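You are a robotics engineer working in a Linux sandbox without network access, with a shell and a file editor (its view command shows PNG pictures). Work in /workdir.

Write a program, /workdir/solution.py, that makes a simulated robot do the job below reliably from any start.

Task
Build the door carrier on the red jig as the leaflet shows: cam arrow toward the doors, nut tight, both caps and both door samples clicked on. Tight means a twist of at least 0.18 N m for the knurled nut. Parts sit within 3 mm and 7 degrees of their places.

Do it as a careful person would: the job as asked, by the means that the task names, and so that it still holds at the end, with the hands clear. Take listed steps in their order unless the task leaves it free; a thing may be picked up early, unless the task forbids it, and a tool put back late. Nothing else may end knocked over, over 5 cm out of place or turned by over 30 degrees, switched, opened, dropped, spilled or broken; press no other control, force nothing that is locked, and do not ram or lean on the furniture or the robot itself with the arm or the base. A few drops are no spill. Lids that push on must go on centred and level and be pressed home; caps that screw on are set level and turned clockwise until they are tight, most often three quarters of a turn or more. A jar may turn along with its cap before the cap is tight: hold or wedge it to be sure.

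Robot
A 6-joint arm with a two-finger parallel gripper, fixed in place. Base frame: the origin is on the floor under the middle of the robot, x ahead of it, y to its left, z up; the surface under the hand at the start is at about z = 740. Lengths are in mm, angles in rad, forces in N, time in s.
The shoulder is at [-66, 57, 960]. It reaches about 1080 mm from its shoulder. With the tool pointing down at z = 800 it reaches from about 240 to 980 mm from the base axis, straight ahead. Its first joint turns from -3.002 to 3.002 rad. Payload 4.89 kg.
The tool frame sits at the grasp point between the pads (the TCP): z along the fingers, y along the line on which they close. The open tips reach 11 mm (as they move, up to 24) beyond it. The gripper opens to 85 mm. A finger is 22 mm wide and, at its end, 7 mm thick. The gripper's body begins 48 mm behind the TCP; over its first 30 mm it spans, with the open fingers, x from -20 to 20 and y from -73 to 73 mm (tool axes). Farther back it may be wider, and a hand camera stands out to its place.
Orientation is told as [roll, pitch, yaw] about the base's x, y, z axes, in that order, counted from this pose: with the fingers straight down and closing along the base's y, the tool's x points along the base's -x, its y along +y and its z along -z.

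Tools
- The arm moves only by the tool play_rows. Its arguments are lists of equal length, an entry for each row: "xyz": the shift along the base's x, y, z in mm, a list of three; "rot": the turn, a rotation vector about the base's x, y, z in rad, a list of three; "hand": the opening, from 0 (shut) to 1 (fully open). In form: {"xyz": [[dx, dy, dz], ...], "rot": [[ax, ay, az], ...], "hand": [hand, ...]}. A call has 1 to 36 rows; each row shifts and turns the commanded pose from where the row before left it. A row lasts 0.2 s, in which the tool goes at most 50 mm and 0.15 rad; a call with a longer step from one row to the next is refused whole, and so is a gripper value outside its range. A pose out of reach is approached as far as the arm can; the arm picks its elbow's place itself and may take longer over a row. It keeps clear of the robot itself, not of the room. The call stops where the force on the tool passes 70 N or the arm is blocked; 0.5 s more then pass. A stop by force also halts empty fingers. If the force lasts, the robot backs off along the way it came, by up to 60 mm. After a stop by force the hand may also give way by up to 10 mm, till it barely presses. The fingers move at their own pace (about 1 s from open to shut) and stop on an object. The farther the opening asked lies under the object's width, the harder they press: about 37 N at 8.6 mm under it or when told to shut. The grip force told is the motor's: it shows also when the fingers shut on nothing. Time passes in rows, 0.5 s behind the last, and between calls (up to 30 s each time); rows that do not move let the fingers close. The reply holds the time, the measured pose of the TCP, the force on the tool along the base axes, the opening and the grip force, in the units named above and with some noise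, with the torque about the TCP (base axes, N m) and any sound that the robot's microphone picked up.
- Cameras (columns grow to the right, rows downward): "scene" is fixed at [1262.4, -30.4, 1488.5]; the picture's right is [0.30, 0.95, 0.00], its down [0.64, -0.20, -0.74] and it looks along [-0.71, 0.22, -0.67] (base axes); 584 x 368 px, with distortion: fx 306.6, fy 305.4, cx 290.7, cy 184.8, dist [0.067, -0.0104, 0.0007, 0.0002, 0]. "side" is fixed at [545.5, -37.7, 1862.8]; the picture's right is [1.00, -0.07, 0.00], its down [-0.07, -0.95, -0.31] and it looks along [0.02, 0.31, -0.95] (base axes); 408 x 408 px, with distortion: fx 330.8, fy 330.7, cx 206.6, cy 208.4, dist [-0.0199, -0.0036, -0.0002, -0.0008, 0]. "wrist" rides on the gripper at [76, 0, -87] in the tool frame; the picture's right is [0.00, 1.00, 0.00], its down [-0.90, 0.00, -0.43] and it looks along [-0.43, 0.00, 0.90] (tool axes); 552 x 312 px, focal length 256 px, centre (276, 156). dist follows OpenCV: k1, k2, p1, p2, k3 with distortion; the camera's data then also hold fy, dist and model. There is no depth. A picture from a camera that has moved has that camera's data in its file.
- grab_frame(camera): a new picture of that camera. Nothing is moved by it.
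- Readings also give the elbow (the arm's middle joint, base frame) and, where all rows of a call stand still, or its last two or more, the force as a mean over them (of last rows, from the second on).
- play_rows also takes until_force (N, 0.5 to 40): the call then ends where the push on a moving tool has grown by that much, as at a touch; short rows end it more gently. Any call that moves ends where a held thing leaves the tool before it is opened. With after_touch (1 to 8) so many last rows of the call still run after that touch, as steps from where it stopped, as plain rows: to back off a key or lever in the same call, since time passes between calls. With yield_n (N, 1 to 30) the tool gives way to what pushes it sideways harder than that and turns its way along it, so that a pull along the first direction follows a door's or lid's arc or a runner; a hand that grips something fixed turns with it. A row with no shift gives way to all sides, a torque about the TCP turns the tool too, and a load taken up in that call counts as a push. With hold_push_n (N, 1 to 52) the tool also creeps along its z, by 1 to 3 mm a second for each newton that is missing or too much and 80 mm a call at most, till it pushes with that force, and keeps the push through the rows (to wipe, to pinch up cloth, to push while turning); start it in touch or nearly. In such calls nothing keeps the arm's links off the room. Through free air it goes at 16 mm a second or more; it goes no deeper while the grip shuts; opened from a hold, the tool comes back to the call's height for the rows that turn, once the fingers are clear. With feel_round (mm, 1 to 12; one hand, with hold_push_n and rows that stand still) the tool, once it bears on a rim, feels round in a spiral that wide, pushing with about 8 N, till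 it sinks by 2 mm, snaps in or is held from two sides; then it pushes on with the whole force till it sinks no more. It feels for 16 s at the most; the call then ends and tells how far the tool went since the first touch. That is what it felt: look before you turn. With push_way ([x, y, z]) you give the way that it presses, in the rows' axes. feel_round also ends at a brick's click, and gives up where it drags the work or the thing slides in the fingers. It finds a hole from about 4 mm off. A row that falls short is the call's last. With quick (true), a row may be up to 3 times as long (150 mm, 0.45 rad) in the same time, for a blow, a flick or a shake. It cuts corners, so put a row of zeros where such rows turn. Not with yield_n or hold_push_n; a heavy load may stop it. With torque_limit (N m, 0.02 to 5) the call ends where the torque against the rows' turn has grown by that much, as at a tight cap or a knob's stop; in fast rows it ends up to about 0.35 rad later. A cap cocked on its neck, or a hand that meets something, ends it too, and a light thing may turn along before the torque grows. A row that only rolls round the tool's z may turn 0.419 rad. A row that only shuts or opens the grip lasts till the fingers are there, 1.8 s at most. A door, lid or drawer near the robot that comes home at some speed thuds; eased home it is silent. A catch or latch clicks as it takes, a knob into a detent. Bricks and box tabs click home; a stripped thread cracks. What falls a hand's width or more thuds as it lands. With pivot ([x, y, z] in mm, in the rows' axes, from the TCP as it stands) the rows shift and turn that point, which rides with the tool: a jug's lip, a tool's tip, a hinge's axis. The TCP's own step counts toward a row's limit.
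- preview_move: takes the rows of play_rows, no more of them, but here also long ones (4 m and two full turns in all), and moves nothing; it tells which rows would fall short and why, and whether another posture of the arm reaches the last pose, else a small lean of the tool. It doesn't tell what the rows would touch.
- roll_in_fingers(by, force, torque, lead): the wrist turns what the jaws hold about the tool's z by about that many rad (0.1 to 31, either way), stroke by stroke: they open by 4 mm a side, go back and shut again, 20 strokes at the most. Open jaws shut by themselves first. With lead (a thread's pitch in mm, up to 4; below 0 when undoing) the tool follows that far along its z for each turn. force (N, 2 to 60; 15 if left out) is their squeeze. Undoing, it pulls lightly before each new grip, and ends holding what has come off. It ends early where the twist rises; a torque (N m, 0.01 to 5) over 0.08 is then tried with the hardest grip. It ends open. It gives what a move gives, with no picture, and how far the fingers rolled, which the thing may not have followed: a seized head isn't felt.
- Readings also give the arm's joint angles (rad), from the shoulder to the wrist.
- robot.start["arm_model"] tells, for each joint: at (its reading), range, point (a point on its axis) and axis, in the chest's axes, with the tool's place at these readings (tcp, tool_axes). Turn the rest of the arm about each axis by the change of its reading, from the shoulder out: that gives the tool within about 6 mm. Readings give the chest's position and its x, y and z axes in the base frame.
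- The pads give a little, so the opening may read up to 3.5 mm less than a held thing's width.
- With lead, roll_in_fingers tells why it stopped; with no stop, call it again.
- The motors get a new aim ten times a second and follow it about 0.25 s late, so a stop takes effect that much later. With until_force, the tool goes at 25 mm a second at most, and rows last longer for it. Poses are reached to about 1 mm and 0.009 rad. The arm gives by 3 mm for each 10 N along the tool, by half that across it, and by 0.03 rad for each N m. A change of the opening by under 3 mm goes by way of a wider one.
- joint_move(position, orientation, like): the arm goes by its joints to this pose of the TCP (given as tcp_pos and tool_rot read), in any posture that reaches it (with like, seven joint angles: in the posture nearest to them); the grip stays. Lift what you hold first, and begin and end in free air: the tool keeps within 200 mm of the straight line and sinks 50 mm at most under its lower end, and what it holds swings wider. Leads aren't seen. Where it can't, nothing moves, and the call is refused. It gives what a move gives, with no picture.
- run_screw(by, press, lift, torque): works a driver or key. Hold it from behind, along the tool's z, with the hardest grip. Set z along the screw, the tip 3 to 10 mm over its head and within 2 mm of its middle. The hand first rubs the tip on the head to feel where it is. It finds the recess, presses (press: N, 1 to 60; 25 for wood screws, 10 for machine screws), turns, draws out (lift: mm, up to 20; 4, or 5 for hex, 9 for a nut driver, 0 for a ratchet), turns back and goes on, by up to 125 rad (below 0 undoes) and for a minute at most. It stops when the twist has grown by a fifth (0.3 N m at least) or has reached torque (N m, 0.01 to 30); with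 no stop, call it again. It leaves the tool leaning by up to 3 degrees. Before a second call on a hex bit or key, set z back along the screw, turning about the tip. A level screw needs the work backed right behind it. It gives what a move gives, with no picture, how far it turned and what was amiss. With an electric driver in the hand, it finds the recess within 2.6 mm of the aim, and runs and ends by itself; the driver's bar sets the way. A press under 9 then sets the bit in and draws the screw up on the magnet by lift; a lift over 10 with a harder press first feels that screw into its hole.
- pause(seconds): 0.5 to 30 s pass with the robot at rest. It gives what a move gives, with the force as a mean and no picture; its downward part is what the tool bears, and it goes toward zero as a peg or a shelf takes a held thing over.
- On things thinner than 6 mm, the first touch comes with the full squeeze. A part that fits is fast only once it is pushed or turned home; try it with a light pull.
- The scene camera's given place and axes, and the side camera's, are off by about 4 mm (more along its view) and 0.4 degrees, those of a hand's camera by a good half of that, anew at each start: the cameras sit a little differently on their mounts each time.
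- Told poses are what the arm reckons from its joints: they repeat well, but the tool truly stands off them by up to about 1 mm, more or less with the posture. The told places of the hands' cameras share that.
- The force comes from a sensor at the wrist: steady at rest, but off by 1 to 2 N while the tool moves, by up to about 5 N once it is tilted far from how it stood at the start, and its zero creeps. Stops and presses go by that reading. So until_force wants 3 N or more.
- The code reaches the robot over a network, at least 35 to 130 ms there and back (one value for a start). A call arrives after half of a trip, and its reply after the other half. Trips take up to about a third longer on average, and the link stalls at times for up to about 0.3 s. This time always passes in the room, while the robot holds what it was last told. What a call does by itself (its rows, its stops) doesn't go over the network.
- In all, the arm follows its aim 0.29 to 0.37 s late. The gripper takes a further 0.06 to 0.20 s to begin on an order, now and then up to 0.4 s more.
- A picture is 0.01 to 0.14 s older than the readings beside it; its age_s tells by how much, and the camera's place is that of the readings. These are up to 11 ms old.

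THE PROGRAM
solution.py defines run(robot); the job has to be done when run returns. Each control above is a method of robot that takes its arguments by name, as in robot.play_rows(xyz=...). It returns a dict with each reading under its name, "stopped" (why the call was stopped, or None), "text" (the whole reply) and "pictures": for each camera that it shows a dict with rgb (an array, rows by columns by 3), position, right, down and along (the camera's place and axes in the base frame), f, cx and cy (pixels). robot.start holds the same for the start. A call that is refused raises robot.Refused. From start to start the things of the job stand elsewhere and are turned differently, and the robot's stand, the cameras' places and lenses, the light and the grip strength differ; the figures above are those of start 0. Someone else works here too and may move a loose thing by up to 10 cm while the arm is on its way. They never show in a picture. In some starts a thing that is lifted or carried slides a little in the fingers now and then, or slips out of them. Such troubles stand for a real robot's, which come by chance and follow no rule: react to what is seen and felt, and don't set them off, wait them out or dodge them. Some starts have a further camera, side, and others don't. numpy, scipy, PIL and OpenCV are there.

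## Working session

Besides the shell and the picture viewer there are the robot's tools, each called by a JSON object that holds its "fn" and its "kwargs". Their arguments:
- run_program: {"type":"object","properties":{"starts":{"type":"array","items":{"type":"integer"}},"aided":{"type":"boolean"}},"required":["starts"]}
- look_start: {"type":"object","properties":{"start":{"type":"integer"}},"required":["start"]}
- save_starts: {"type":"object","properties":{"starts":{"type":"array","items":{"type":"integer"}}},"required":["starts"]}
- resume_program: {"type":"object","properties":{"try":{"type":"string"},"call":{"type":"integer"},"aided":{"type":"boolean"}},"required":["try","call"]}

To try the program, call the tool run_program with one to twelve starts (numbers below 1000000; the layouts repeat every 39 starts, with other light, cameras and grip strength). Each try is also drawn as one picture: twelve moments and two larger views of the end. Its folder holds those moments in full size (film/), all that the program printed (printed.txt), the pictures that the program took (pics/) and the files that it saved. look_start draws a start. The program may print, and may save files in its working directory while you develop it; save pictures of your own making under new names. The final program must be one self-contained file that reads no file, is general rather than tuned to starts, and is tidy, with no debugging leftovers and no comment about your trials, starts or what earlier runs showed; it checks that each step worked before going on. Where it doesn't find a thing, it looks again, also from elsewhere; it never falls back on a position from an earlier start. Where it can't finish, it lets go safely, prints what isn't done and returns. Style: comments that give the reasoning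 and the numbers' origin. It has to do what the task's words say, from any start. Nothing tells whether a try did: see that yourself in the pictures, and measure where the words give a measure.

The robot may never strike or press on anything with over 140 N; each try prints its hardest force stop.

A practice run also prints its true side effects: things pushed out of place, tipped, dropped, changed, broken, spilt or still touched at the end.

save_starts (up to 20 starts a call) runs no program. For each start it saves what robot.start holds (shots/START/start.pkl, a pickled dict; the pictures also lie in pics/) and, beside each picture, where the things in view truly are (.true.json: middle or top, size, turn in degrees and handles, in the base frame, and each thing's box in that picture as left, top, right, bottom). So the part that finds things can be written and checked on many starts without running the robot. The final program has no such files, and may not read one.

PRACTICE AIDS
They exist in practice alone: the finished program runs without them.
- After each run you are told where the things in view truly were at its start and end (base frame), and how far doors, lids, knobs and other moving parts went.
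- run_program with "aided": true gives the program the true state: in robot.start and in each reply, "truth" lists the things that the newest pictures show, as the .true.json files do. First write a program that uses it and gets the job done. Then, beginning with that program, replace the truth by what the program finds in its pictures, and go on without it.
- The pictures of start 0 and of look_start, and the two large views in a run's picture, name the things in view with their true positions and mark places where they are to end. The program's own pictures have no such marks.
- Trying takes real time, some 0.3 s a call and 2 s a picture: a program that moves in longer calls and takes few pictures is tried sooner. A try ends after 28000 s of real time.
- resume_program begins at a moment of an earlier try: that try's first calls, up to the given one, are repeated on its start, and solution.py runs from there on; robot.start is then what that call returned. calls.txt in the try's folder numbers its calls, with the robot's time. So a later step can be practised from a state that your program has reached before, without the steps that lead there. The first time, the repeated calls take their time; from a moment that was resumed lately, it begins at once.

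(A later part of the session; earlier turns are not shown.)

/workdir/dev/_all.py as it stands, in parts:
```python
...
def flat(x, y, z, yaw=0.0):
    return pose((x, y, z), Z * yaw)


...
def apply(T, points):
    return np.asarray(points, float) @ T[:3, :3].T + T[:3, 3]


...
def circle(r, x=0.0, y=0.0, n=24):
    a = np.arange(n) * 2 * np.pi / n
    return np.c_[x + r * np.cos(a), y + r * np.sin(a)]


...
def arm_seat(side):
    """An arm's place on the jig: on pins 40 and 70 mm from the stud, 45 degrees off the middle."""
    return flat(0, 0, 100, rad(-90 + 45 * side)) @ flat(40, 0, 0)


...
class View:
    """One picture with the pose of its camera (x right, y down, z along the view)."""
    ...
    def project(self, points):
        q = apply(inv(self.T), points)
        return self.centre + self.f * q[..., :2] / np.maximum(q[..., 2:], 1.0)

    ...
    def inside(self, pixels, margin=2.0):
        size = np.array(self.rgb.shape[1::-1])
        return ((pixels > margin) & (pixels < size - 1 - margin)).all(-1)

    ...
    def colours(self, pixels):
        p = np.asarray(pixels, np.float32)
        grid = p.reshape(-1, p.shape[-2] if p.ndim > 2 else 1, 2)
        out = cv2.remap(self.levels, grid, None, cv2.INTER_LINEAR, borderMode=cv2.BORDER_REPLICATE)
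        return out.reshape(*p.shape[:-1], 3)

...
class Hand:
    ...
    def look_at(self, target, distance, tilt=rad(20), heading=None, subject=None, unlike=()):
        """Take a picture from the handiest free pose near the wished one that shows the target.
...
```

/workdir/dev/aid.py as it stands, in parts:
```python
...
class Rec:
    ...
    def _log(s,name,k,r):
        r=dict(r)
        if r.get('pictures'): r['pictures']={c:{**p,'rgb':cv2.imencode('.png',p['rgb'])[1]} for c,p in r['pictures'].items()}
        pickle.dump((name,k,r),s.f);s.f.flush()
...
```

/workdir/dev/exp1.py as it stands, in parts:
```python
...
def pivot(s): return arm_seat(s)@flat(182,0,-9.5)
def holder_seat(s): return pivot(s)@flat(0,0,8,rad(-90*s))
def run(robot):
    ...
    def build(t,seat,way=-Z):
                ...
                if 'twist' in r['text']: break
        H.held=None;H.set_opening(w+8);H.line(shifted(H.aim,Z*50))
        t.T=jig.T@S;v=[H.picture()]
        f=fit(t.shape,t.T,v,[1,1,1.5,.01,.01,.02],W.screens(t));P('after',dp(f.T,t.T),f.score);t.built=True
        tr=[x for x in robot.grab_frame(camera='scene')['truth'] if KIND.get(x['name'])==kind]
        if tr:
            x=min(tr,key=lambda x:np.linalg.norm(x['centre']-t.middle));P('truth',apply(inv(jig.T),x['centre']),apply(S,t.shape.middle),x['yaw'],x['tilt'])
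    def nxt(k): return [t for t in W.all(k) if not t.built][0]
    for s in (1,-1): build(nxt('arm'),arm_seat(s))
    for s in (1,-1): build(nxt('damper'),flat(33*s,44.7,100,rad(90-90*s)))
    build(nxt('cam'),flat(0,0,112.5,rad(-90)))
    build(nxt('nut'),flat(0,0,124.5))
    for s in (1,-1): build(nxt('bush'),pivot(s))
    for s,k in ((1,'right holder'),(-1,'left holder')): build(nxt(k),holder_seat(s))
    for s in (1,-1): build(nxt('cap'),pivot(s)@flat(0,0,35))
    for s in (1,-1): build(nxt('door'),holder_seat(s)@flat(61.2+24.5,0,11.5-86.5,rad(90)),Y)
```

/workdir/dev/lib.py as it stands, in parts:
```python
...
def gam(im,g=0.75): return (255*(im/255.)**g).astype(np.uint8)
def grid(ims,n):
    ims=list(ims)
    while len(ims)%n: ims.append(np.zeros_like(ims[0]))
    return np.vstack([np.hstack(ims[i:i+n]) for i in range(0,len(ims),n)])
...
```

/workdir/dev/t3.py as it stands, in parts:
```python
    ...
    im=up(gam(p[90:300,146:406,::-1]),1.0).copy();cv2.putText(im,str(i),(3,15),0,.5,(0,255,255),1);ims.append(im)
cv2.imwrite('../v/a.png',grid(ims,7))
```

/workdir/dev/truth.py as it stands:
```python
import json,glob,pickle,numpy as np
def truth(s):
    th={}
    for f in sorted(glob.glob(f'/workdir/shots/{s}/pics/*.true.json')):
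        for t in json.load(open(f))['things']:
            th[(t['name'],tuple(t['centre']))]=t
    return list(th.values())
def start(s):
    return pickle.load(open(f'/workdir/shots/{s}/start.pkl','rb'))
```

View /workdir/v/a.png

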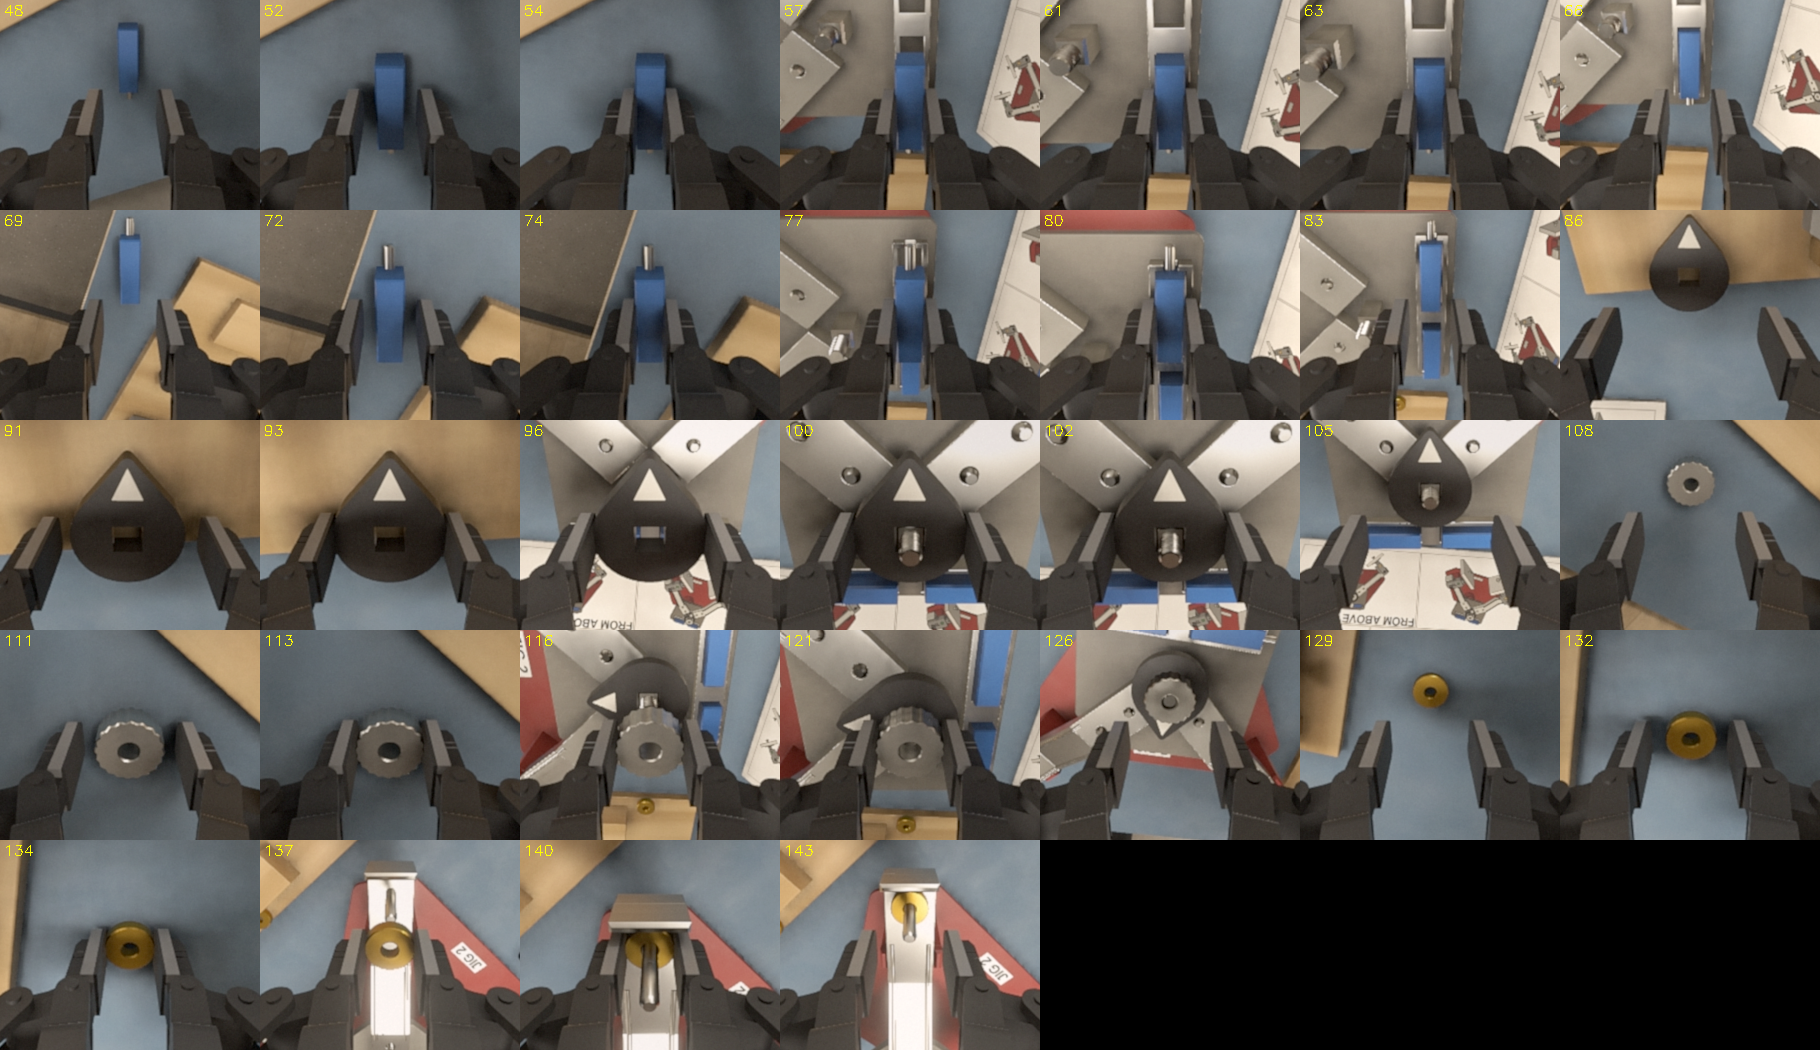

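View /workdir/runs/009_start8/film.png

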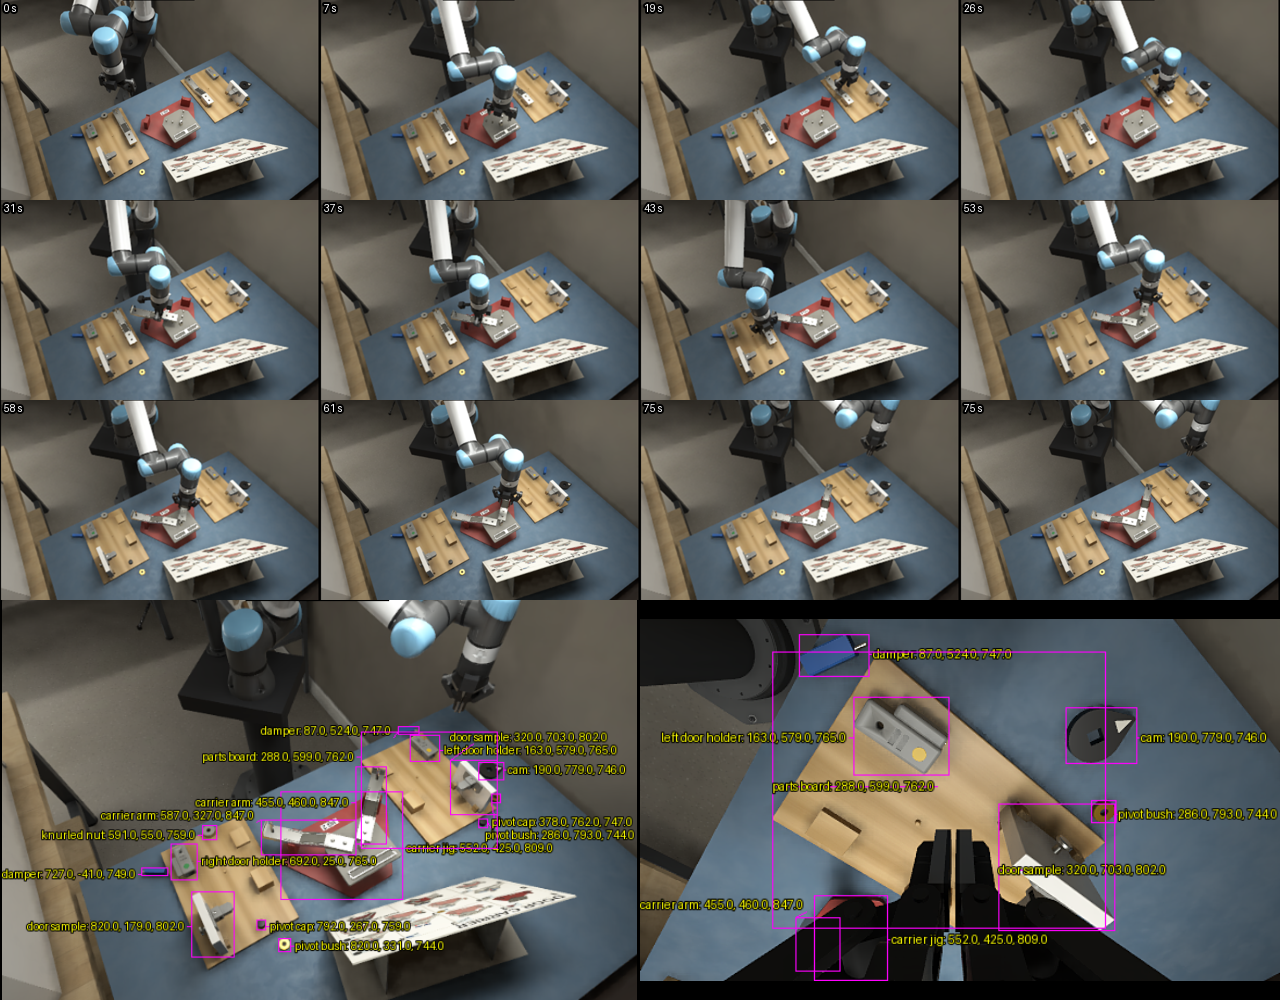

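```bash
cd /workdir; python - <<'E'
p='dev/exp1.py';s=open(p).read()
s=s[:s.index("    for s in (1,-1): build(nxt('arm')")]
s+='''    s=1
    build(nxt('arm'),arm_seat(s))
    build(nxt('bush'),pivot(s))
    build(nxt('right holder'),holder_seat(s))
    build(nxt('cap'),pivot(s)@flat(0,0,35))
    build(nxt('door'),holder_seat(s)@flat(61.2+24.5,0,11.5-86.5,rad(90)),Y)
    h=W.all('right holder')[0]
    for a in (0,60,120,180,240,300):
        try: H.look_at(apply(h.T,(50,0,15)),130,rad(45),rad(a),h)
        except Trouble: pass
'''
open(p,'w').write(s)
E
```

```text
(no output)
```

{"fn": "run_program", "kwargs": {"starts": [9,17,21], "aided": true}}

```text
start 9: the program ran to its end; ended at 199 s after 125 calls; force stops 0; side effects: dc door l on the floor; picture: runs/010_start9/film.png
truly, at the start (base frame, mm): carrier jig middle [587.0, 460.0, 809.0], turned -45.0 degrees; carrier arm middle [349.0, 538.0, 791.0], turned -134.0 degrees; damper middle [459.0, 314.0, 749.0], turned -90.0 degrees; pivot bush middle [91.0, 636.0, 744.0], turned 6.0 degrees; left door holder middle [191.0, 596.0, 765.0], turned 136.0 degrees; carrier arm middle [685.0, 218.0, 791.0], turned -135.0 degrees; damper middle [640.0, 37.0, 749.0], turned -67.0 degrees; pivot bush middle [970.0, 133.0, 744.0], turned -62.0 degrees; right door holder middle [746.0, 61.0, 765.0], turned 135.0 degrees; cam middle [557.0, 811.0, 746.0], turned 92.0 degrees; pivot cap middle [363.0, 419.0, 747.0], turned 116.0 degrees; door sample middle [345.0, 725.0, 802.0], turned -134.0 degrees; pivot cap middle [813.0, 409.0, 747.0], turned 141.0 degrees; door sample middle [872.0, 217.0, 802.0], turned 45.0 degrees; knurled nut middle [837.0, 30.0, 747.0], turned -23.0 degrees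; parts board middle [317.0, 620.0, 762.0], turned -44.0 degrees
truly, at the end (base frame, mm): carrier jig middle [595.0, 457.0, 809.0], turned -38.0 degrees; carrier arm middle [639.0, 365.0, 855.0], turned -81.0 degrees; damper middle [441.0, 329.0, 749.0], turned -166.0 degrees; pivot bush middle [654.0, 278.0, 829.0], turned 24.0 degrees; left door holder middle [191.0, 596.0, 765.0], turned 136.0 degrees; carrier arm middle [685.0, 218.0, 791.0], turned -135.0 degrees; damper middle [640.0, 37.0, 749.0], turned -67.0 degrees; pivot bush middle [970.0, 133.0, 744.0], turned -62.0 degrees; right door holder middle [632.0, 280.0, 847.0], turned -83.0 degrees; cam middle [557.0, 811.0, 746.0], turned 92.0 degrees; pivot cap middle [655.0, 272.0, 868.0], turned -178.0 degrees; door sample middle [459.0, -328.0, 19.0], turned -86.0 degrees; pivot cap middle [813.0, 409.0, 747.0], turned 141.0 degrees; door sample middle [872.0, 217.0, 802.0], turned 45.0 degrees; knurled nut middle [837.0, 30.0, 747.0], turned -23.0 degrees; parts board middle [767.0, 187.0, 762.0], turned -45.0 degrees
aps (np.float64(3.0), np.float64(2.999999999999993))
fit [1.19 1.17 0.01 0.   0.   0.  ] 0.8562420026605138
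   settle 2 [-0.09  0.33  0.24  0.16 -0.01  0.02]
fit2 [ 0.27  0.23 -1.02  0.    0.    0.  ] 0.7853895336691596
closed 19.6 42.8 [ 0.3 -0.6 -0.1] [ 0.2  -3.5  -2.25 -0.96 -0.08 -1.01]
grip [-0.01 -0.16  1.8   0.    0.11  0.02] 0.697445582091152
lifted [ 0.4 -0.2  0.2] [0.04, 0.05, -0.02] 19.6
inhand [-0.41 -0.08  0.24  0.   -0.71  0.  ] 0.7667334298864336
jig [-0.14  0.49 -0.    0.    0.    0.01] 0.6801030104803383 118
   settle 2 [-0.15 -0.51 -0.5  -0.08 -0.26  0.07]
in [ 0.23 -0.03 -0.    0.04 -0.09  0.07] [0.2 0.4 1. ] [0.11, 0.08, 0.01] stopped in row 9: the force on the tool changed by as much as was asked; the commanded pose now lies on the row's line, as far along as the tool got time: 127.7 []
push [ 0.63 -1.43 -2.9   0.04 -0.44  0.07] [-1.3 -4.2 13.1] None []
push [  1.13  -3.93 -11.4   -0.31  -0.43   0.02] [ 0.  -8.4 11.2] None []
push [  1.03  -4.53 -15.     0.04  -0.44   0.07] [ -2.6 -14.   21.5] None []
push [  1.53  -9.53 -21.3   -0.88  -0.2    0.19] [ -4.8 -26.6  25.4] None [('heard', 'pop')]
after [ 2.13 -0.19 -0.2   0.    0.01  0.02] 0.17079970802764852
truth [ 161.56 -160.64  127.95] [ 156.98 -156.98  132.5 ] 171.0 9
== door 141.8
gaps (6, np.float64(-2.863926496554541))
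fit [ 0.51 -0.03 -0.72  0.    0.    0.24] 0.708521620584046
   settle 1 [-0.07 -0.13 -0.26 -0.09  0.24  0.05]
fit2 [ 0.12 -0.06 -0.23  0.    0.   -0.03] 0.6704667329050368
closed 24.9 43.1 [0.1 0.  0.4] [-0.32 -0.51  0.22 -0.09  0.24 -0.23]
grip [ 0.11  1.07  0.06 -0.23 -0.11  0.15] 0.6269659510399451
lifted [-0.1  0.1 -1.9] [-0.03, -0.05, -0.03] 24.9
inhand [-0.21 -0.46 -0.37  0.   -0.24  0.  ] 0.6946149484968912
jig [-0.25 -1.29  0.15  0.   -0.    0.09] 0.8000704497616569 110
   settle 1 [-0.24 -0.6  -0.08 -0.13 -0.15 -0.15]
in [-12.64  -0.59  -0.53  -0.13   0.02  -0.15] [-0.4 -1.4 -1.8] [0.06, 0.04, -0.03] stopped in row 13: the force on the tool changed by as much as was asked; the commanded pose now lies on the row's line, as far along as the tool got time: 161.5 []
push [-7.24 -1.19  0.17 -0.13  0.37 -0.15] [-9.8 -3.6  0.5] None []
push [ 0.06 -1.49  0.97 -0.07  0.14 -0.21] [-10.1  -5.2   1.8] None []
push [ 8.76 -1.19  0.77  0.04  0.19 -0.44] [-7.8 -5.6  1.7] None []
push [16.56 -1.19  0.97  0.04  0.31 -0.44] [-8.6 -6.3  1.7] None []
after [ 0.75 -0.35  0.22  0.03  0.2  -0.01] 0.03143997662867365
truth [372.05 -20.05  61.51] [ 101.54 -212.41   73.4 ] 45.0 90

start 17: the program ran to its end; ended at 178 s after 124 calls; force stops 0; side effects: none; picture: runs/010_start17/film.png
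truly, at the start (base frame, mm): carrier jig middle [552.0, 495.0, 809.0], turned -45.0 degrees; carrier arm middle [288.0, 615.0, 791.0], turned -139.0 degrees; damper middle [142.0, 602.0, 761.0], turned -37.0 degrees; pivot bush middle [512.0, 312.0, 744.0], turned 107.0 degrees; left door holder middle [137.0, 689.0, 765.0], turned 131.0 degrees; carrier arm middle [649.0, 253.0, 791.0], turned -135.0 degrees; damper middle [468.0, 228.0, 749.0], turned -174.0 degrees; pivot bush middle [754.0, 40.0, 744.0], turned 29.0 degrees; right door holder middle [711.0, 97.0, 765.0], turned 135.0 degrees; cam middle [427.0, 730.0, 758.0], turned 77.0 degrees; pivot cap middle [306.0, 408.0, 747.0], turned 5.0 degrees; door sample middle [302.0, 802.0, 802.0], turned -139.0 degrees; pivot cap middle [844.0, 361.0, 747.0], turned -117.0 degrees; door sample middle [836.0, 253.0, 802.0], turned 45.0 degrees; knurled nut middle [915.0, 173.0, 747.0], turned 11.0 degrees; parts board middle [264.0, 700.0, 762.0], turned -49.0 degrees
truly, at the end (base frame, mm): carrier jig middle [555.0, 493.0, 809.0], turned -42.0 degrees; carrier arm middle [593.0, 397.0, 855.0], turned -85.0 degrees; damper middle [142.0, 602.0, 761.0], turned -37.0 degrees; pivot bush middle [600.0, 310.0, 828.0], turned -177.0 degrees; left door holder middle [137.0, 689.0, 765.0], turned 131.0 degrees; carrier arm middle [649.0, 253.0, 791.0], turned -135.0 degrees; damper middle [469.0, 225.0, 749.0], turned -169.0 degrees; pivot bush middle [754.0, 40.0, 744.0], turned 29.0 degrees; right door holder middle [579.0, 313.0, 847.0], turned -87.0 degrees; cam middle [427.0, 730.0, 758.0], turned 77.0 degrees; pivot cap middle [600.0, 304.0, 868.0], turned 46.0 degrees; door sample middle [426.0, 284.0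, 780.0], turned -70.0 degrees; pivot cap middle [844.0, 361.0, 747.0], turned -117.0 degrees; door sample middle [836.0, 253.0, 802.0], turned 45.0 degrees; knurled nut middle [915.0, 173.0, 747.0], turned 11.0 degrees; parts board middle [732.0, 223.0, 762.0], turned -45.0 degrees
-0.02 -0.34 -0.01] 0.6414998366067951
truth [ 137.42 -168.13  111.11] [ 137.89 -166.88  112.  ] -90.0 91
== cap 90.0
gaps (np.float64(3.0), np.float64(2.999999999999993))
fit [ 1.26 -0.13  0.08  0.    0.    0.  ] 0.8772428450353021
   settle 3 [ 0.34  0.73 -0.43 -0.21  0.02 -0.1 ]
fit2 [-0.07  0.04  0.17  0.    0.    0.  ] 0.8135745085962066
closed 19.6 21.7 [-0.3  0.8  1.2] [-1.   -0.7  -1.55 -0.21  0.02 -0.1 ]
grip [-0.56 -0.38  0.19 -0.11 -0.17 -0.1 ] 0.7099932941964602
lifted [-0.7  0.1 -0.2] [-0.04, -0.1, 0.01] 19.6
inhand [-0.01  0.17  0.43  0.    0.01 -0.  ] 0.7740704779656361
jig [-0.61  0.08 -0.09  0.    0.    0.03] 0.7991902587963616 123
   settle 1 [-0.28  0.55  0.32 -0.02 -0.09 -0.16]
in [-0.   -0.14  0.12  0.09 -0.09 -0.16] [-1.1 -0.6  6.3] [-0.1, -0.07, 0.0] None time: 107.1 []
push [ 0.4  -1.54 -7.08 -0.08 -0.21 -0.1 ] [-0.7 -4.4  8.3] None []
push [  1.1   -3.14 -12.38  -0.19  -0.21  -0.15] [ -1.2 -10.   14.3] None []
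push [  1.5   -5.34 -17.18  -0.37  -0.32  -0.15] [ -1.3 -18.7  20.9] None [('heard', 'pop')]
push [  1.7   -9.54 -23.58  -1.    -0.32  -0.09] [ -1.4 -31.9  24.6] None []
after [ 1.96 -0.66 -0.82  0.06  0.04  0.02] 0.23621609832309537
truth [ 162.67 -159.92  127.15] [ 156.98 -156.98  132.5 ] 45.0 9
== door 121.0
gaps (6, np.float64(-2.3950097151838463))
fit [ 1.61 -1.01  0.04  0.    0.   -0.64] 0.7409921934794961
   settle 2 [-0.11 -0.33 -0.12 -0.19  0.22  0.25]
fit2 [-0.07 -0.03 -0.21  0.    0.    0.07] 0.6957588106250637
closed 24.8 21.7 [-0.1 -0.1  0.6] [-0.84 -1.46 -2.28 -0.11  0.13  0.13]
grip [ 0.08  0.66  0.96 -0.17  0.    0.21] 0.6891482604238178
lifted [-0.1  0.4 -1.5] [-0.12, -0.04, 0.0] 24.8
inhand [ 0.56 -0.5  -0.74 -0.   -0.28 -0.  ] 0.6857187845025066
jig [ 0.37 -0.68  0.3   0.    0.    0.04] 0.7718048611204895 91
   settle 1 [ 0.08 -0.3  -0.25 -0.08 -0.04  0.06]
in [-20.12  -0.05  -0.19  -0.13   0.19  -0.  ] [-0.1  0.5 -1.2] [-0.1, -0.05, 0.0] stopped in row 9: the force on the tool changed by as much as was asked; the commanded pose now lies on the row's line, as far along as the tool got time: 140.7 []
push [-15.32   0.25  -0.29  -0.08   0.59   0.11] [-8.7  0.   0.4] None []
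push [-6.42 -0.65  0.11 -0.02  0.31  0.06] [-6.6 -2.9  1.3] None []
push [ 0.78 -1.25  1.11  0.09  0.48 -0.06] [-10.3  -4.8   3.7] None []
push [ 9.28 -1.25  1.51  0.21  0.37  0.06] [-10.6  -4.3   3.8] None []
after [-0.08  0.11 -0.18 -0.09 -0.05  0.15] 0.09348280073755978
truth [  59.4  -287.86   39.07] [ 101.54 -212.41   73.4 ] -70.0 161

start 21: the program ran to its end; ended at 183 s after 128 calls; force stops 0; side effects: none; picture: runs/010_start21/film.png
truly, at the start (base frame, mm): carrier jig middle [622.0, 354.0, 809.0], turned -45.0 degrees; carrier arm middle [372.0, 434.0, 791.0], turned -137.0 degrees; damper middle [202.0, 617.0, 749.0], turned -36.0 degrees; pivot bush middle [620.0, 673.0, 744.0], turned -117.0 degrees; left door holder middle [218.0, 502.0, 765.0], turned 133.0 degrees; carrier arm middle [716.0, 120.0, 791.0], turned -136.0 degrees; damper middle [809.0, 127.0, 761.0], turned -138.0 degrees; pivot bush middle [561.0, 188.0, 744.0], turned 104.0 degrees; right door holder middle [775.0, -38.0, 765.0], turned 134.0 degrees; cam middle [412.0, 276.0, 746.0], turned -148.0 degrees; pivot cap middle [218.0, 427.0, 759.0], turned -52.0 degrees; door sample middle [379.0, 621.0, 802.0], turned -137.0 degrees; pivot cap middle [861.0, -48.0, 747.0], turned -78.0 degrees; door sample middle [903.0, 116.0, 802.0], turned 44.0 degrees; knurled nut middle [842.0, 21.0, 759.0], turned -122.0 degrees; parts board middle [345.0, 518.0, 762.0], turned -47.0 degrees
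truly, at the end (base frame, mm): carrier jig middle [622.0, 354.0, 809.0], turned -45.0 degrees; carrier arm middle [658.0, 195.0, 832.0], turned -83.0 degrees; damper middle [202.0, 617.0, 749.0], turned -36.0 degrees; left door holder middle [218.0, 502.0, 765.0], turned 133.0 degrees; carrier arm middle [723.0, 113.0, 791.0], turned -131.0 degrees; damper middle [809.0, 127.0, 761.0], turned -138.0 degrees; pivot bush middle [561.0, 188.0, 744.0], turned 104.0 degrees; right door holder middle [646.0, 117.0, 795.0], turned -82.0 degrees; cam middle [412.0, 276.0, 746.0], turned -148.0 degrees; pivot cap middle [666.0, 103.0, 813.0], turned -12.0 degrees; door sample middle [607.0, 172.0, 798.0], turned -87.0 degrees; pivot cap middle [861.0, -48.0, 747.0], turned -78.0 degrees; door sample middle [903.0, 116.0, 802.0], turned 44.0 degrees; knurled nut middle [842.0, 20.0, 759.0], turned -122.0 degrees; parts board middle [798.0, 87.0, 762.0], turned -46.0 degrees; leaflet middle [890.0, 454.0, 873.0], turned -38.0 degrees
he tool changed by as much as was asked; the commanded pose now lies on the row's line, as far along as the tool got time: 92.1 []
after [ 0.58 -0.81 -0.71  0.04 -0.28  0.02] 0.6452029087387139
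truth [ 137.62 -168.73  112.39] [ 137.89 -166.88  112.  ] -90.0 92
== cap 94.4
gaps (np.float64(3.499999999999993), np.float64(2.999999999999879))
fit [ 0.94  0.61 -0.01  0.    0.    0.  ] 0.8879218996702951
   settle 1 [ 0.26  0.39 -0.54  0.03 -0.24 -0.  ]
fit2 [ 0.1   0.2  -0.85  0.    0.    0.  ] 0.7877277633610988
closed 19.7 28.4 [-0.1  0.9  1. ] [-0.9  -0.2   0.05  0.07  0.32 -0.  ]
grip [ 0.21 -0.47  0.89 -0.11  0.17 -0.  ] 0.6418043075513858
lifted [0.7 1.1 0.3] [-0.17, 0.1, 0.0] 19.7
inhand [ 0.    0.09  0.47 -0.   -0.29 -0.  ] 0.7541077614901568
jig [-0.46 -0.05 -0.1   0.    0.   -0.01] 0.7715122813090397 133
   settle 3 [ 0.85 -0.57  0.13  0.02 -0.2   0.14]
in [ 0.63 -0.19  0.43  0.14 -0.08  0.14] [-1.7  2.6  6.2] [0.02, 0.15, 0.01] None time: 111.9 []
push [ 1.03 -2.69 -7.27 -0.15 -0.31  0.14] [ 0.9 -3.5  7.5] None []
push [  1.53  -3.69 -10.77   0.14  -0.37   0.14] [-0.5 -7.9 15.7] None []
push [  1.93  -7.89 -15.67  -0.66  -0.09   0.14] [ -2.9 -18.8  21.6] None [('heard', 'pop')]
push [  2.03 -11.99 -22.07  -1.29  -0.2    0.03] [ -2.5 -31.1  25.4] None []
after [ 0.12  0.22  0.29 -0.01  0.04  0.01] 0.41479361703706313
truth [ 202.17 -203.29   72.57] [ 156.98 -156.98  132.5 ] -14.0 30
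== door 124.4
gaps (6, np.float64(-2.5422467539273157))
fit [ 1.66  0.24 -1.03  0.    0.   -0.39] 0.7618460699987543
   settle 2 [-0.55 -0.53  0.05  0.05  0.2   0.  ]
fit2 [-0.07 -0.17 -0.06  0.    0.    0.02] 0.7194150409997787
closed 24.8 29.0 [1.6 0.3 0.7] [-0.87  0.73 -0.18  0.05 -0.32  0.13]
grip [-0.47  0.66 -0.21 -0.11 -0.17 -0.19] 0.7033045443661969
lifted [ 1.3  0.1 -2.7] [-0.06, 0.16, -0.01] 24.8
inhand [ 0.32 -0.28 -0.49  0.   -0.17 -0.  ] 0.7241513099654197
jig [ 0.1  -0.48  0.25  0.   -0.    0.07] 0.7665074123511465 122
   settle 3 [-0.27 -0.67 -0.86  0.02 -0.08 -0.16]
in [ 2.93 -1.46 -0.6   0.02  0.03 -0.16] [ 0.   0.7 -1.2] [-0.12, -0.02, 0.01] None time: 148.0 []
push [11.13 -0.86 -0.2   0.02 -0.08 -0.16] [ 0.4  0.3 -1.8] None []
push [19.53 -1.26 -0.6   0.02 -0.08 -0.16] [ 0.5  0.6 -2. ] None []
push [27.23 -0.56 -0.    0.02  0.03 -0.16] [-0.7  0.9 -1.2] None []
push [34.93 -0.76 -0.4   0.02  0.2  -0.28] [-1.6  0.9 -1.9] None []
after [-1.31 -0.11  0.28 -0.06 -0.82  1.57] 0.327924278802922
truth [ 116.97 -190.12   58.28] [ 101.54 -212.41   73.4 ] -87.0 96
```

```bash
cd /workdir; for s in 9 17 21; do echo START $s; sed -n '/== right holder/,$p' runs/010_start$s/printed.txt | grep -v '^view\|^lifted\|^fit \|^closed\|^joint\|^chest\|^elbow\|^tool_rot\|^tcp_pos'  | cut -c1-200; done
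```

```text
START 9
== right holder 63.6
gaps (np.float64(5.000000000000043), np.float64(2.7000491353213647))
   settle 1 [-0.27  0.05  0.14  0.08 -0.08  0.13]
fit2 [-0.17 -0.05  0.04  0.    0.    0.02] 0.542766886732847
grip [-0.47  0.52  0.01 -0.   -0.11  0.15] 0.5277290470675273
inhand [-0.88 -0.28  3.66  0.    3.15  0.  ] 0.5822333983494948
jig [ 0.27 -0.16  0.15  0.    0.    0.  ] 0.7288515671925171 373
   settle 3 [ 0.35  0.19  0.91 -0.48  0.37 -0.05]
in [ 0.89 -0.07  3.71 -0.36 -0.21 -0.05] [0.1 0.6 1. ] [-0.01, -0.04, 0.01] stopped in row 22: the force on the tool changed by as much as was asked; the commanded pose now lies on the row's line, as 
felt [ 0.09  2.03  1.81  0.79 -1.44 -4.05] [0.4 8.5 5.7] None time: 107.0

after [ 0.24  0.09 -0.48 -0.06 -0.32 -3.42] 0.5437495828956656
truth [ 136.39 -166.88  111.96] [ 137.89 -166.88  112.  ] -94.0 92
== cap 110.0
gaps (np.float64(3.0), np.float64(2.999999999999993))
   settle 2 [-0.09  0.33  0.24  0.16 -0.01  0.02]
fit2 [ 0.27  0.23 -1.02  0.    0.    0.  ] 0.7853895336691596
grip [-0.01 -0.16  1.8   0.    0.11  0.02] 0.697445582091152
inhand [-0.41 -0.08  0.24  0.   -0.71  0.  ] 0.7667334298864336
jig [-0.14  0.49 -0.    0.    0.    0.01] 0.6801030104803383 118
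   settle 2 [-0.15 -0.51 -0.5  -0.08 -0.26  0.07]
in [ 0.23 -0.03 -0.    0.04 -0.09  0.07] [0.2 0.4 1. ] [0.11, 0.08, 0.01] stopped in row 9: the force on the tool changed by as much as was asked; the commanded pose now lies on the row's line, as far
push [ 0.63 -1.43 -2.9   0.04 -0.44  0.07] [-1.3 -4.2 13.1] None []
push [  1.13  -3.93 -11.4   -0.31  -0.43   0.02] [ 0.  -8.4 11.2] None []
push [  1.03  -4.53 -15.     0.04  -0.44   0.07] [ -2.6 -14.   21.5] None []
push [  1.53  -9.53 -21.3   -0.88  -0.2    0.19] [ -4.8 -26.6  25.4] None [('heard', 'pop')]
after [ 2.13 -0.19 -0.2   0.    0.01  0.02] 0.17079970802764852
truth [ 161.56 -160.64  127.95] [ 156.98 -156.98  132.5 ] 171.0 9
== door 141.8
gaps (6, np.float64(-2.863926496554541))
   settle 1 [-0.07 -0.13 -0.26 -0.09  0.24  0.05]
fit2 [ 0.12 -0.06 -0.23  0.    0.   -0.03] 0.6704667329050368
grip [ 0.11  1.07  0.06 -0.23 -0.11  0.15] 0.6269659510399451
inhand [-0.21 -0.46 -0.37  0.   -0.24  0.  ] 0.6946149484968912
jig [-0.25 -1.29  0.15  0.   -0.    0.09] 0.8000704497616569 110
   settle 1 [-0.24 -0.6  -0.08 -0.13 -0.15 -0.15]
in [-12.64  -0.59  -0.53  -0.13   0.02  -0.15] [-0.4 -1.4 -1.8] [0.06, 0.04, -0.03] stopped in row 13: the force on the tool changed by as much as was asked; the commanded pose now lies on the row's l
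push [-7.24 -1.19  0.17 -0.13  0.37 -0.15] [-9.8 -3.6  0.5] None []
push [ 0.06 -1.49  0.97 -0.07  0.14 -0.21] [-10.1  -5.2   1.8] None []
push [ 8.76 -1.19  0.77  0.04  0.19 -0.44] [-7.8 -5.6  1.7] None []
push [16.56 -1.19  0.97  0.04  0.31 -0.44] [-8.6 -6.3  1.7] None []
after [ 0.75 -0.35  0.22  0.03  0.2  -0.01] 0.03143997662867365
truth [372.05 -20.05  61.51] [ 101.54 -212.41   73.4 ] 45.0 90
START 17
== right holder 62.3
gaps (np.float64(5.000000000000043), np.float64(3.050066854345914))
   settle 2 [ 0.25  0.29 -0.5   0.08  0.08 -0.17]
fit2 [-0.01 -0.05  0.74  0.    0.    0.08] 0.616397985701169
grip [-0.74  0.89 -0.85 -0.11 -0.   -0.11] 0.602754000336691
inhand [-0.27 -0.95 -0.55  0.   -0.01  0.  ] 0.5745541270560461
jig [ 0.07 -0.17  0.4   0.   -0.   -0.05] 0.7446450161662108 357
   settle 1 [-0.61 -0.14  0.49  0.15 -0.09 -0.3 ]
in [ 0.03  0.18 -0.61  0.15 -0.32 -0.3 ] [-0.8  0.5  5.1] [-0.11, -0.07, 0.01] None time: 87.0 []
after [-0.19 -1.02 -0.39 -0.02 -0.34 -0.01] 0.6414998366067951
truth [ 137.42 -168.13  111.11] [ 137.89 -166.88  112.  ] -90.0 91
== cap 90.0
gaps (np.float64(3.0), np.float64(2.999999999999993))
   settle 3 [ 0.34  0.73 -0.43 -0.21  0.02 -0.1 ]
fit2 [-0.07  0.04  0.17  0.    0.    0.  ] 0.8135745085962066
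grip [-0.56 -0.38  0.19 -0.11 -0.17 -0.1 ] 0.7099932941964602
inhand [-0.01  0.17  0.43  0.    0.01 -0.  ] 0.7740704779656361
jig [-0.61  0.08 -0.09  0.    0.    0.03] 0.7991902587963616 123
   settle 1 [-0.28  0.55  0.32 -0.02 -0.09 -0.16]
in [-0.   -0.14  0.12  0.09 -0.09 -0.16] [-1.1 -0.6  6.3] [-0.1, -0.07, 0.0] None time: 107.1 []
push [ 0.4  -1.54 -7.08 -0.08 -0.21 -0.1 ] [-0.7 -4.4  8.3] None []
push [  1.1   -3.14 -12.38  -0.19  -0.21  -0.15] [ -1.2 -10.   14.3] None []
push [  1.5   -5.34 -17.18  -0.37  -0.32  -0.15] [ -1.3 -18.7  20.9] None [('heard', 'pop')]
push [  1.7   -9.54 -23.58  -1.    -0.32  -0.09] [ -1.4 -31.9  24.6] None []
after [ 1.96 -0.66 -0.82  0.06  0.04  0.02] 0.23621609832309537
truth [ 162.67 -159.92  127.15] [ 156.98 -156.98  132.5 ] 45.0 9
== door 121.0
gaps (6, np.float64(-2.3950097151838463))
   settle 2 [-0.11 -0.33 -0.12 -0.19  0.22  0.25]
fit2 [-0.07 -0.03 -0.21  0.    0.    0.07] 0.6957588106250637
grip [ 0.08  0.66  0.96 -0.17  0.    0.21] 0.6891482604238178
inhand [ 0.56 -0.5  -0.74 -0.   -0.28 -0.  ] 0.6857187845025066
jig [ 0.37 -0.68  0.3   0.    0.    0.04] 0.7718048611204895 91
   settle 1 [ 0.08 -0.3  -0.25 -0.08 -0.04  0.06]
in [-20.12  -0.05  -0.19  -0.13   0.19  -0.  ] [-0.1  0.5 -1.2] [-0.1, -0.05, 0.0] stopped in row 9: the force on the tool changed by as much as was asked; the commanded pose now lies on the row's lin
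push [-15.32   0.25  -0.29  -0.08   0.59   0.11] [-8.7  0.   0.4] None []
push [-6.42 -0.65  0.11 -0.02  0.31  0.06] [-6.6 -2.9  1.3] None []
push [ 0.78 -1.25  1.11  0.09  0.48 -0.06] [-10.3  -4.8   3.7] None []
push [ 9.28 -1.25  1.51  0.21  0.37  0.06] [-10.6  -4.3   3.8] None []
after [-0.08  0.11 -0.18 -0.09 -0.05  0.15] 0.09348280073755978
truth [  59.4  -287.86   39.07] [ 101.54 -212.41   73.4 ] -70.0 161
START 21
== right holder 64.8
gaps (np.float64(5.000000000000043), np.float64(3.583321073994057))
   settle 3 [-0.41  0.51  0.45 -0.29 -0.44  0.06]
fit2 [-0.25 -0.35 -0.29  0.    0.    0.08] 0.5845449397286705
grip [-1.12  0.6   0.38  0.4  -0.11 -0.08] 0.5558291257708454
inhand [-1.38 -0.42  0.06 -0.    0.04  0.  ] 0.5836993456169022
jig [ 0.27 -0.23  0.23 -0.   -0.   -0.06] 0.7468401205155374 394
   settle 2 [ 0.34 -0.56 -0.27 -0.09 -0.31  0.02]
in [ 0.08 -0.42 -0.27 -0.09 -0.43  0.02] [0.8 0.4 1.4] [-0.04, 0.07, 0.0] stopped in row 22: the force on the tool changed by as much as was asked; the commanded pose now lies on the row's line, as fa
after [ 0.58 -0.81 -0.71  0.04 -0.28  0.02] 0.6452029087387139
truth [ 137.62 -168.73  112.39] [ 137.89 -166.88  112.  ] -90.0 92
== cap 94.4
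gaps (np.float64(3.499999999999993), np.float64(2.999999999999879))
   settle 1 [ 0.26  0.39 -0.54  0.03 -0.24 -0.  ]
fit2 [ 0.1   0.2  -0.85  0.    0.    0.  ] 0.7877277633610988
grip [ 0.21 -0.47  0.89 -0.11  0.17 -0.  ] 0.6418043075513858
inhand [ 0.    0.09  0.47 -0.   -0.29 -0.  ] 0.7541077614901568
jig [-0.46 -0.05 -0.1   0.    0.   -0.01] 0.7715122813090397 133
   settle 3 [ 0.85 -0.57  0.13  0.02 -0.2   0.14]
in [ 0.63 -0.19  0.43  0.14 -0.08  0.14] [-1.7  2.6  6.2] [0.02, 0.15, 0.01] None time: 111.9 []
push [ 1.03 -2.69 -7.27 -0.15 -0.31  0.14] [ 0.9 -3.5  7.5] None []
push [  1.53  -3.69 -10.77   0.14  -0.37   0.14] [-0.5 -7.9 15.7] None []
push [  1.93  -7.89 -15.67  -0.66  -0.09   0.14] [ -2.9 -18.8  21.6] None [('heard', 'pop')]
push [  2.03 -11.99 -22.07  -1.29  -0.2    0.03] [ -2.5 -31.1  25.4] None []
after [ 0.12  0.22  0.29 -0.01  0.04  0.01] 0.41479361703706313
truth [ 202.17 -203.29   72.57] [ 156.98 -156.98  132.5 ] -14.0 30
== door 124.4
gaps (6, np.float64(-2.5422467539273157))
   settle 2 [-0.55 -0.53  0.05  0.05  0.2   0.  ]
fit2 [-0.07 -0.17 -0.06  0.    0.    0.02] 0.7194150409997787
grip [-0.47  0.66 -0.21 -0.11 -0.17 -0.19] 0.7033045443661969
inhand [ 0.32 -0.28 -0.49  0.   -0.17 -0.  ] 0.7241513099654197
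jig [ 0.1  -0.48  0.25  0.   -0.    0.07] 0.7665074123511465 122
   settle 3 [-0.27 -0.67 -0.86  0.02 -0.08 -0.16]
in [ 2.93 -1.46 -0.6   0.02  0.03 -0.16] [ 0.   0.7 -1.2] [-0.12, -0.02, 0.01] None time: 148.0 []
push [11.13 -0.86 -0.2   0.02 -0.08 -0.16] [ 0.4  0.3 -1.8] None []
push [19.53 -1.26 -0.6   0.02 -0.08 -0.16] [ 0.5  0.6 -2. ] None []
push [27.23 -0.56 -0.    0.02  0.03 -0.16] [-0.7  0.9 -1.2] None []
push [34.93 -0.76 -0.4   0.02  0.2  -0.28] [-1.6  0.9 -1.9] None []
after [-1.31 -0.11  0.28 -0.06 -0.82  1.57] 0.327924278802922
truth [ 116.97 -190.12   58.28] [ 101.54 -212.41   73.4 ] -87.0 96
```

```bash
cd /workdir/dev; cat > t4.py <<'E'
from aid import *
from truth import *
ims=[]
for s in (0,1,2,5,7,9,11,15,16,20,22,28,34,36,37):
    st=start(s);out=np.zeros((400,400,3),np.float32);n=np.zeros((400,400,1))
    gx,gy=np.meshgrid(np.arange(400)*5-400.,1300-np.arange(400)*5.)
    p=np.stack([gx,gy,gx*0+740],-1)
    for c in ('scene','side'):
        v=View(st['pictures'][c]);px=v.project(p);ok=v.inside(px)[...,None]&(apply(inv(v.T),p)[...,2:]>0)
        out=np.where(ok,v.colours(px),out)
    im=gam(out[:,:,::-1].astype(np.uint8)).copy()
    cv2.circle(im,(92,260),185,(0,255,0),1);cv2.circle(im,(92,260),3,(0,255,0),1);cv2.putText(im,str(s),(3,15),0,.5,(0,255,255),1);ims.append(im[:,:380])
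cv2.imwrite('../v/a.png',grid(ims,5))
E
python t4.py
```

```text
(no output)
```

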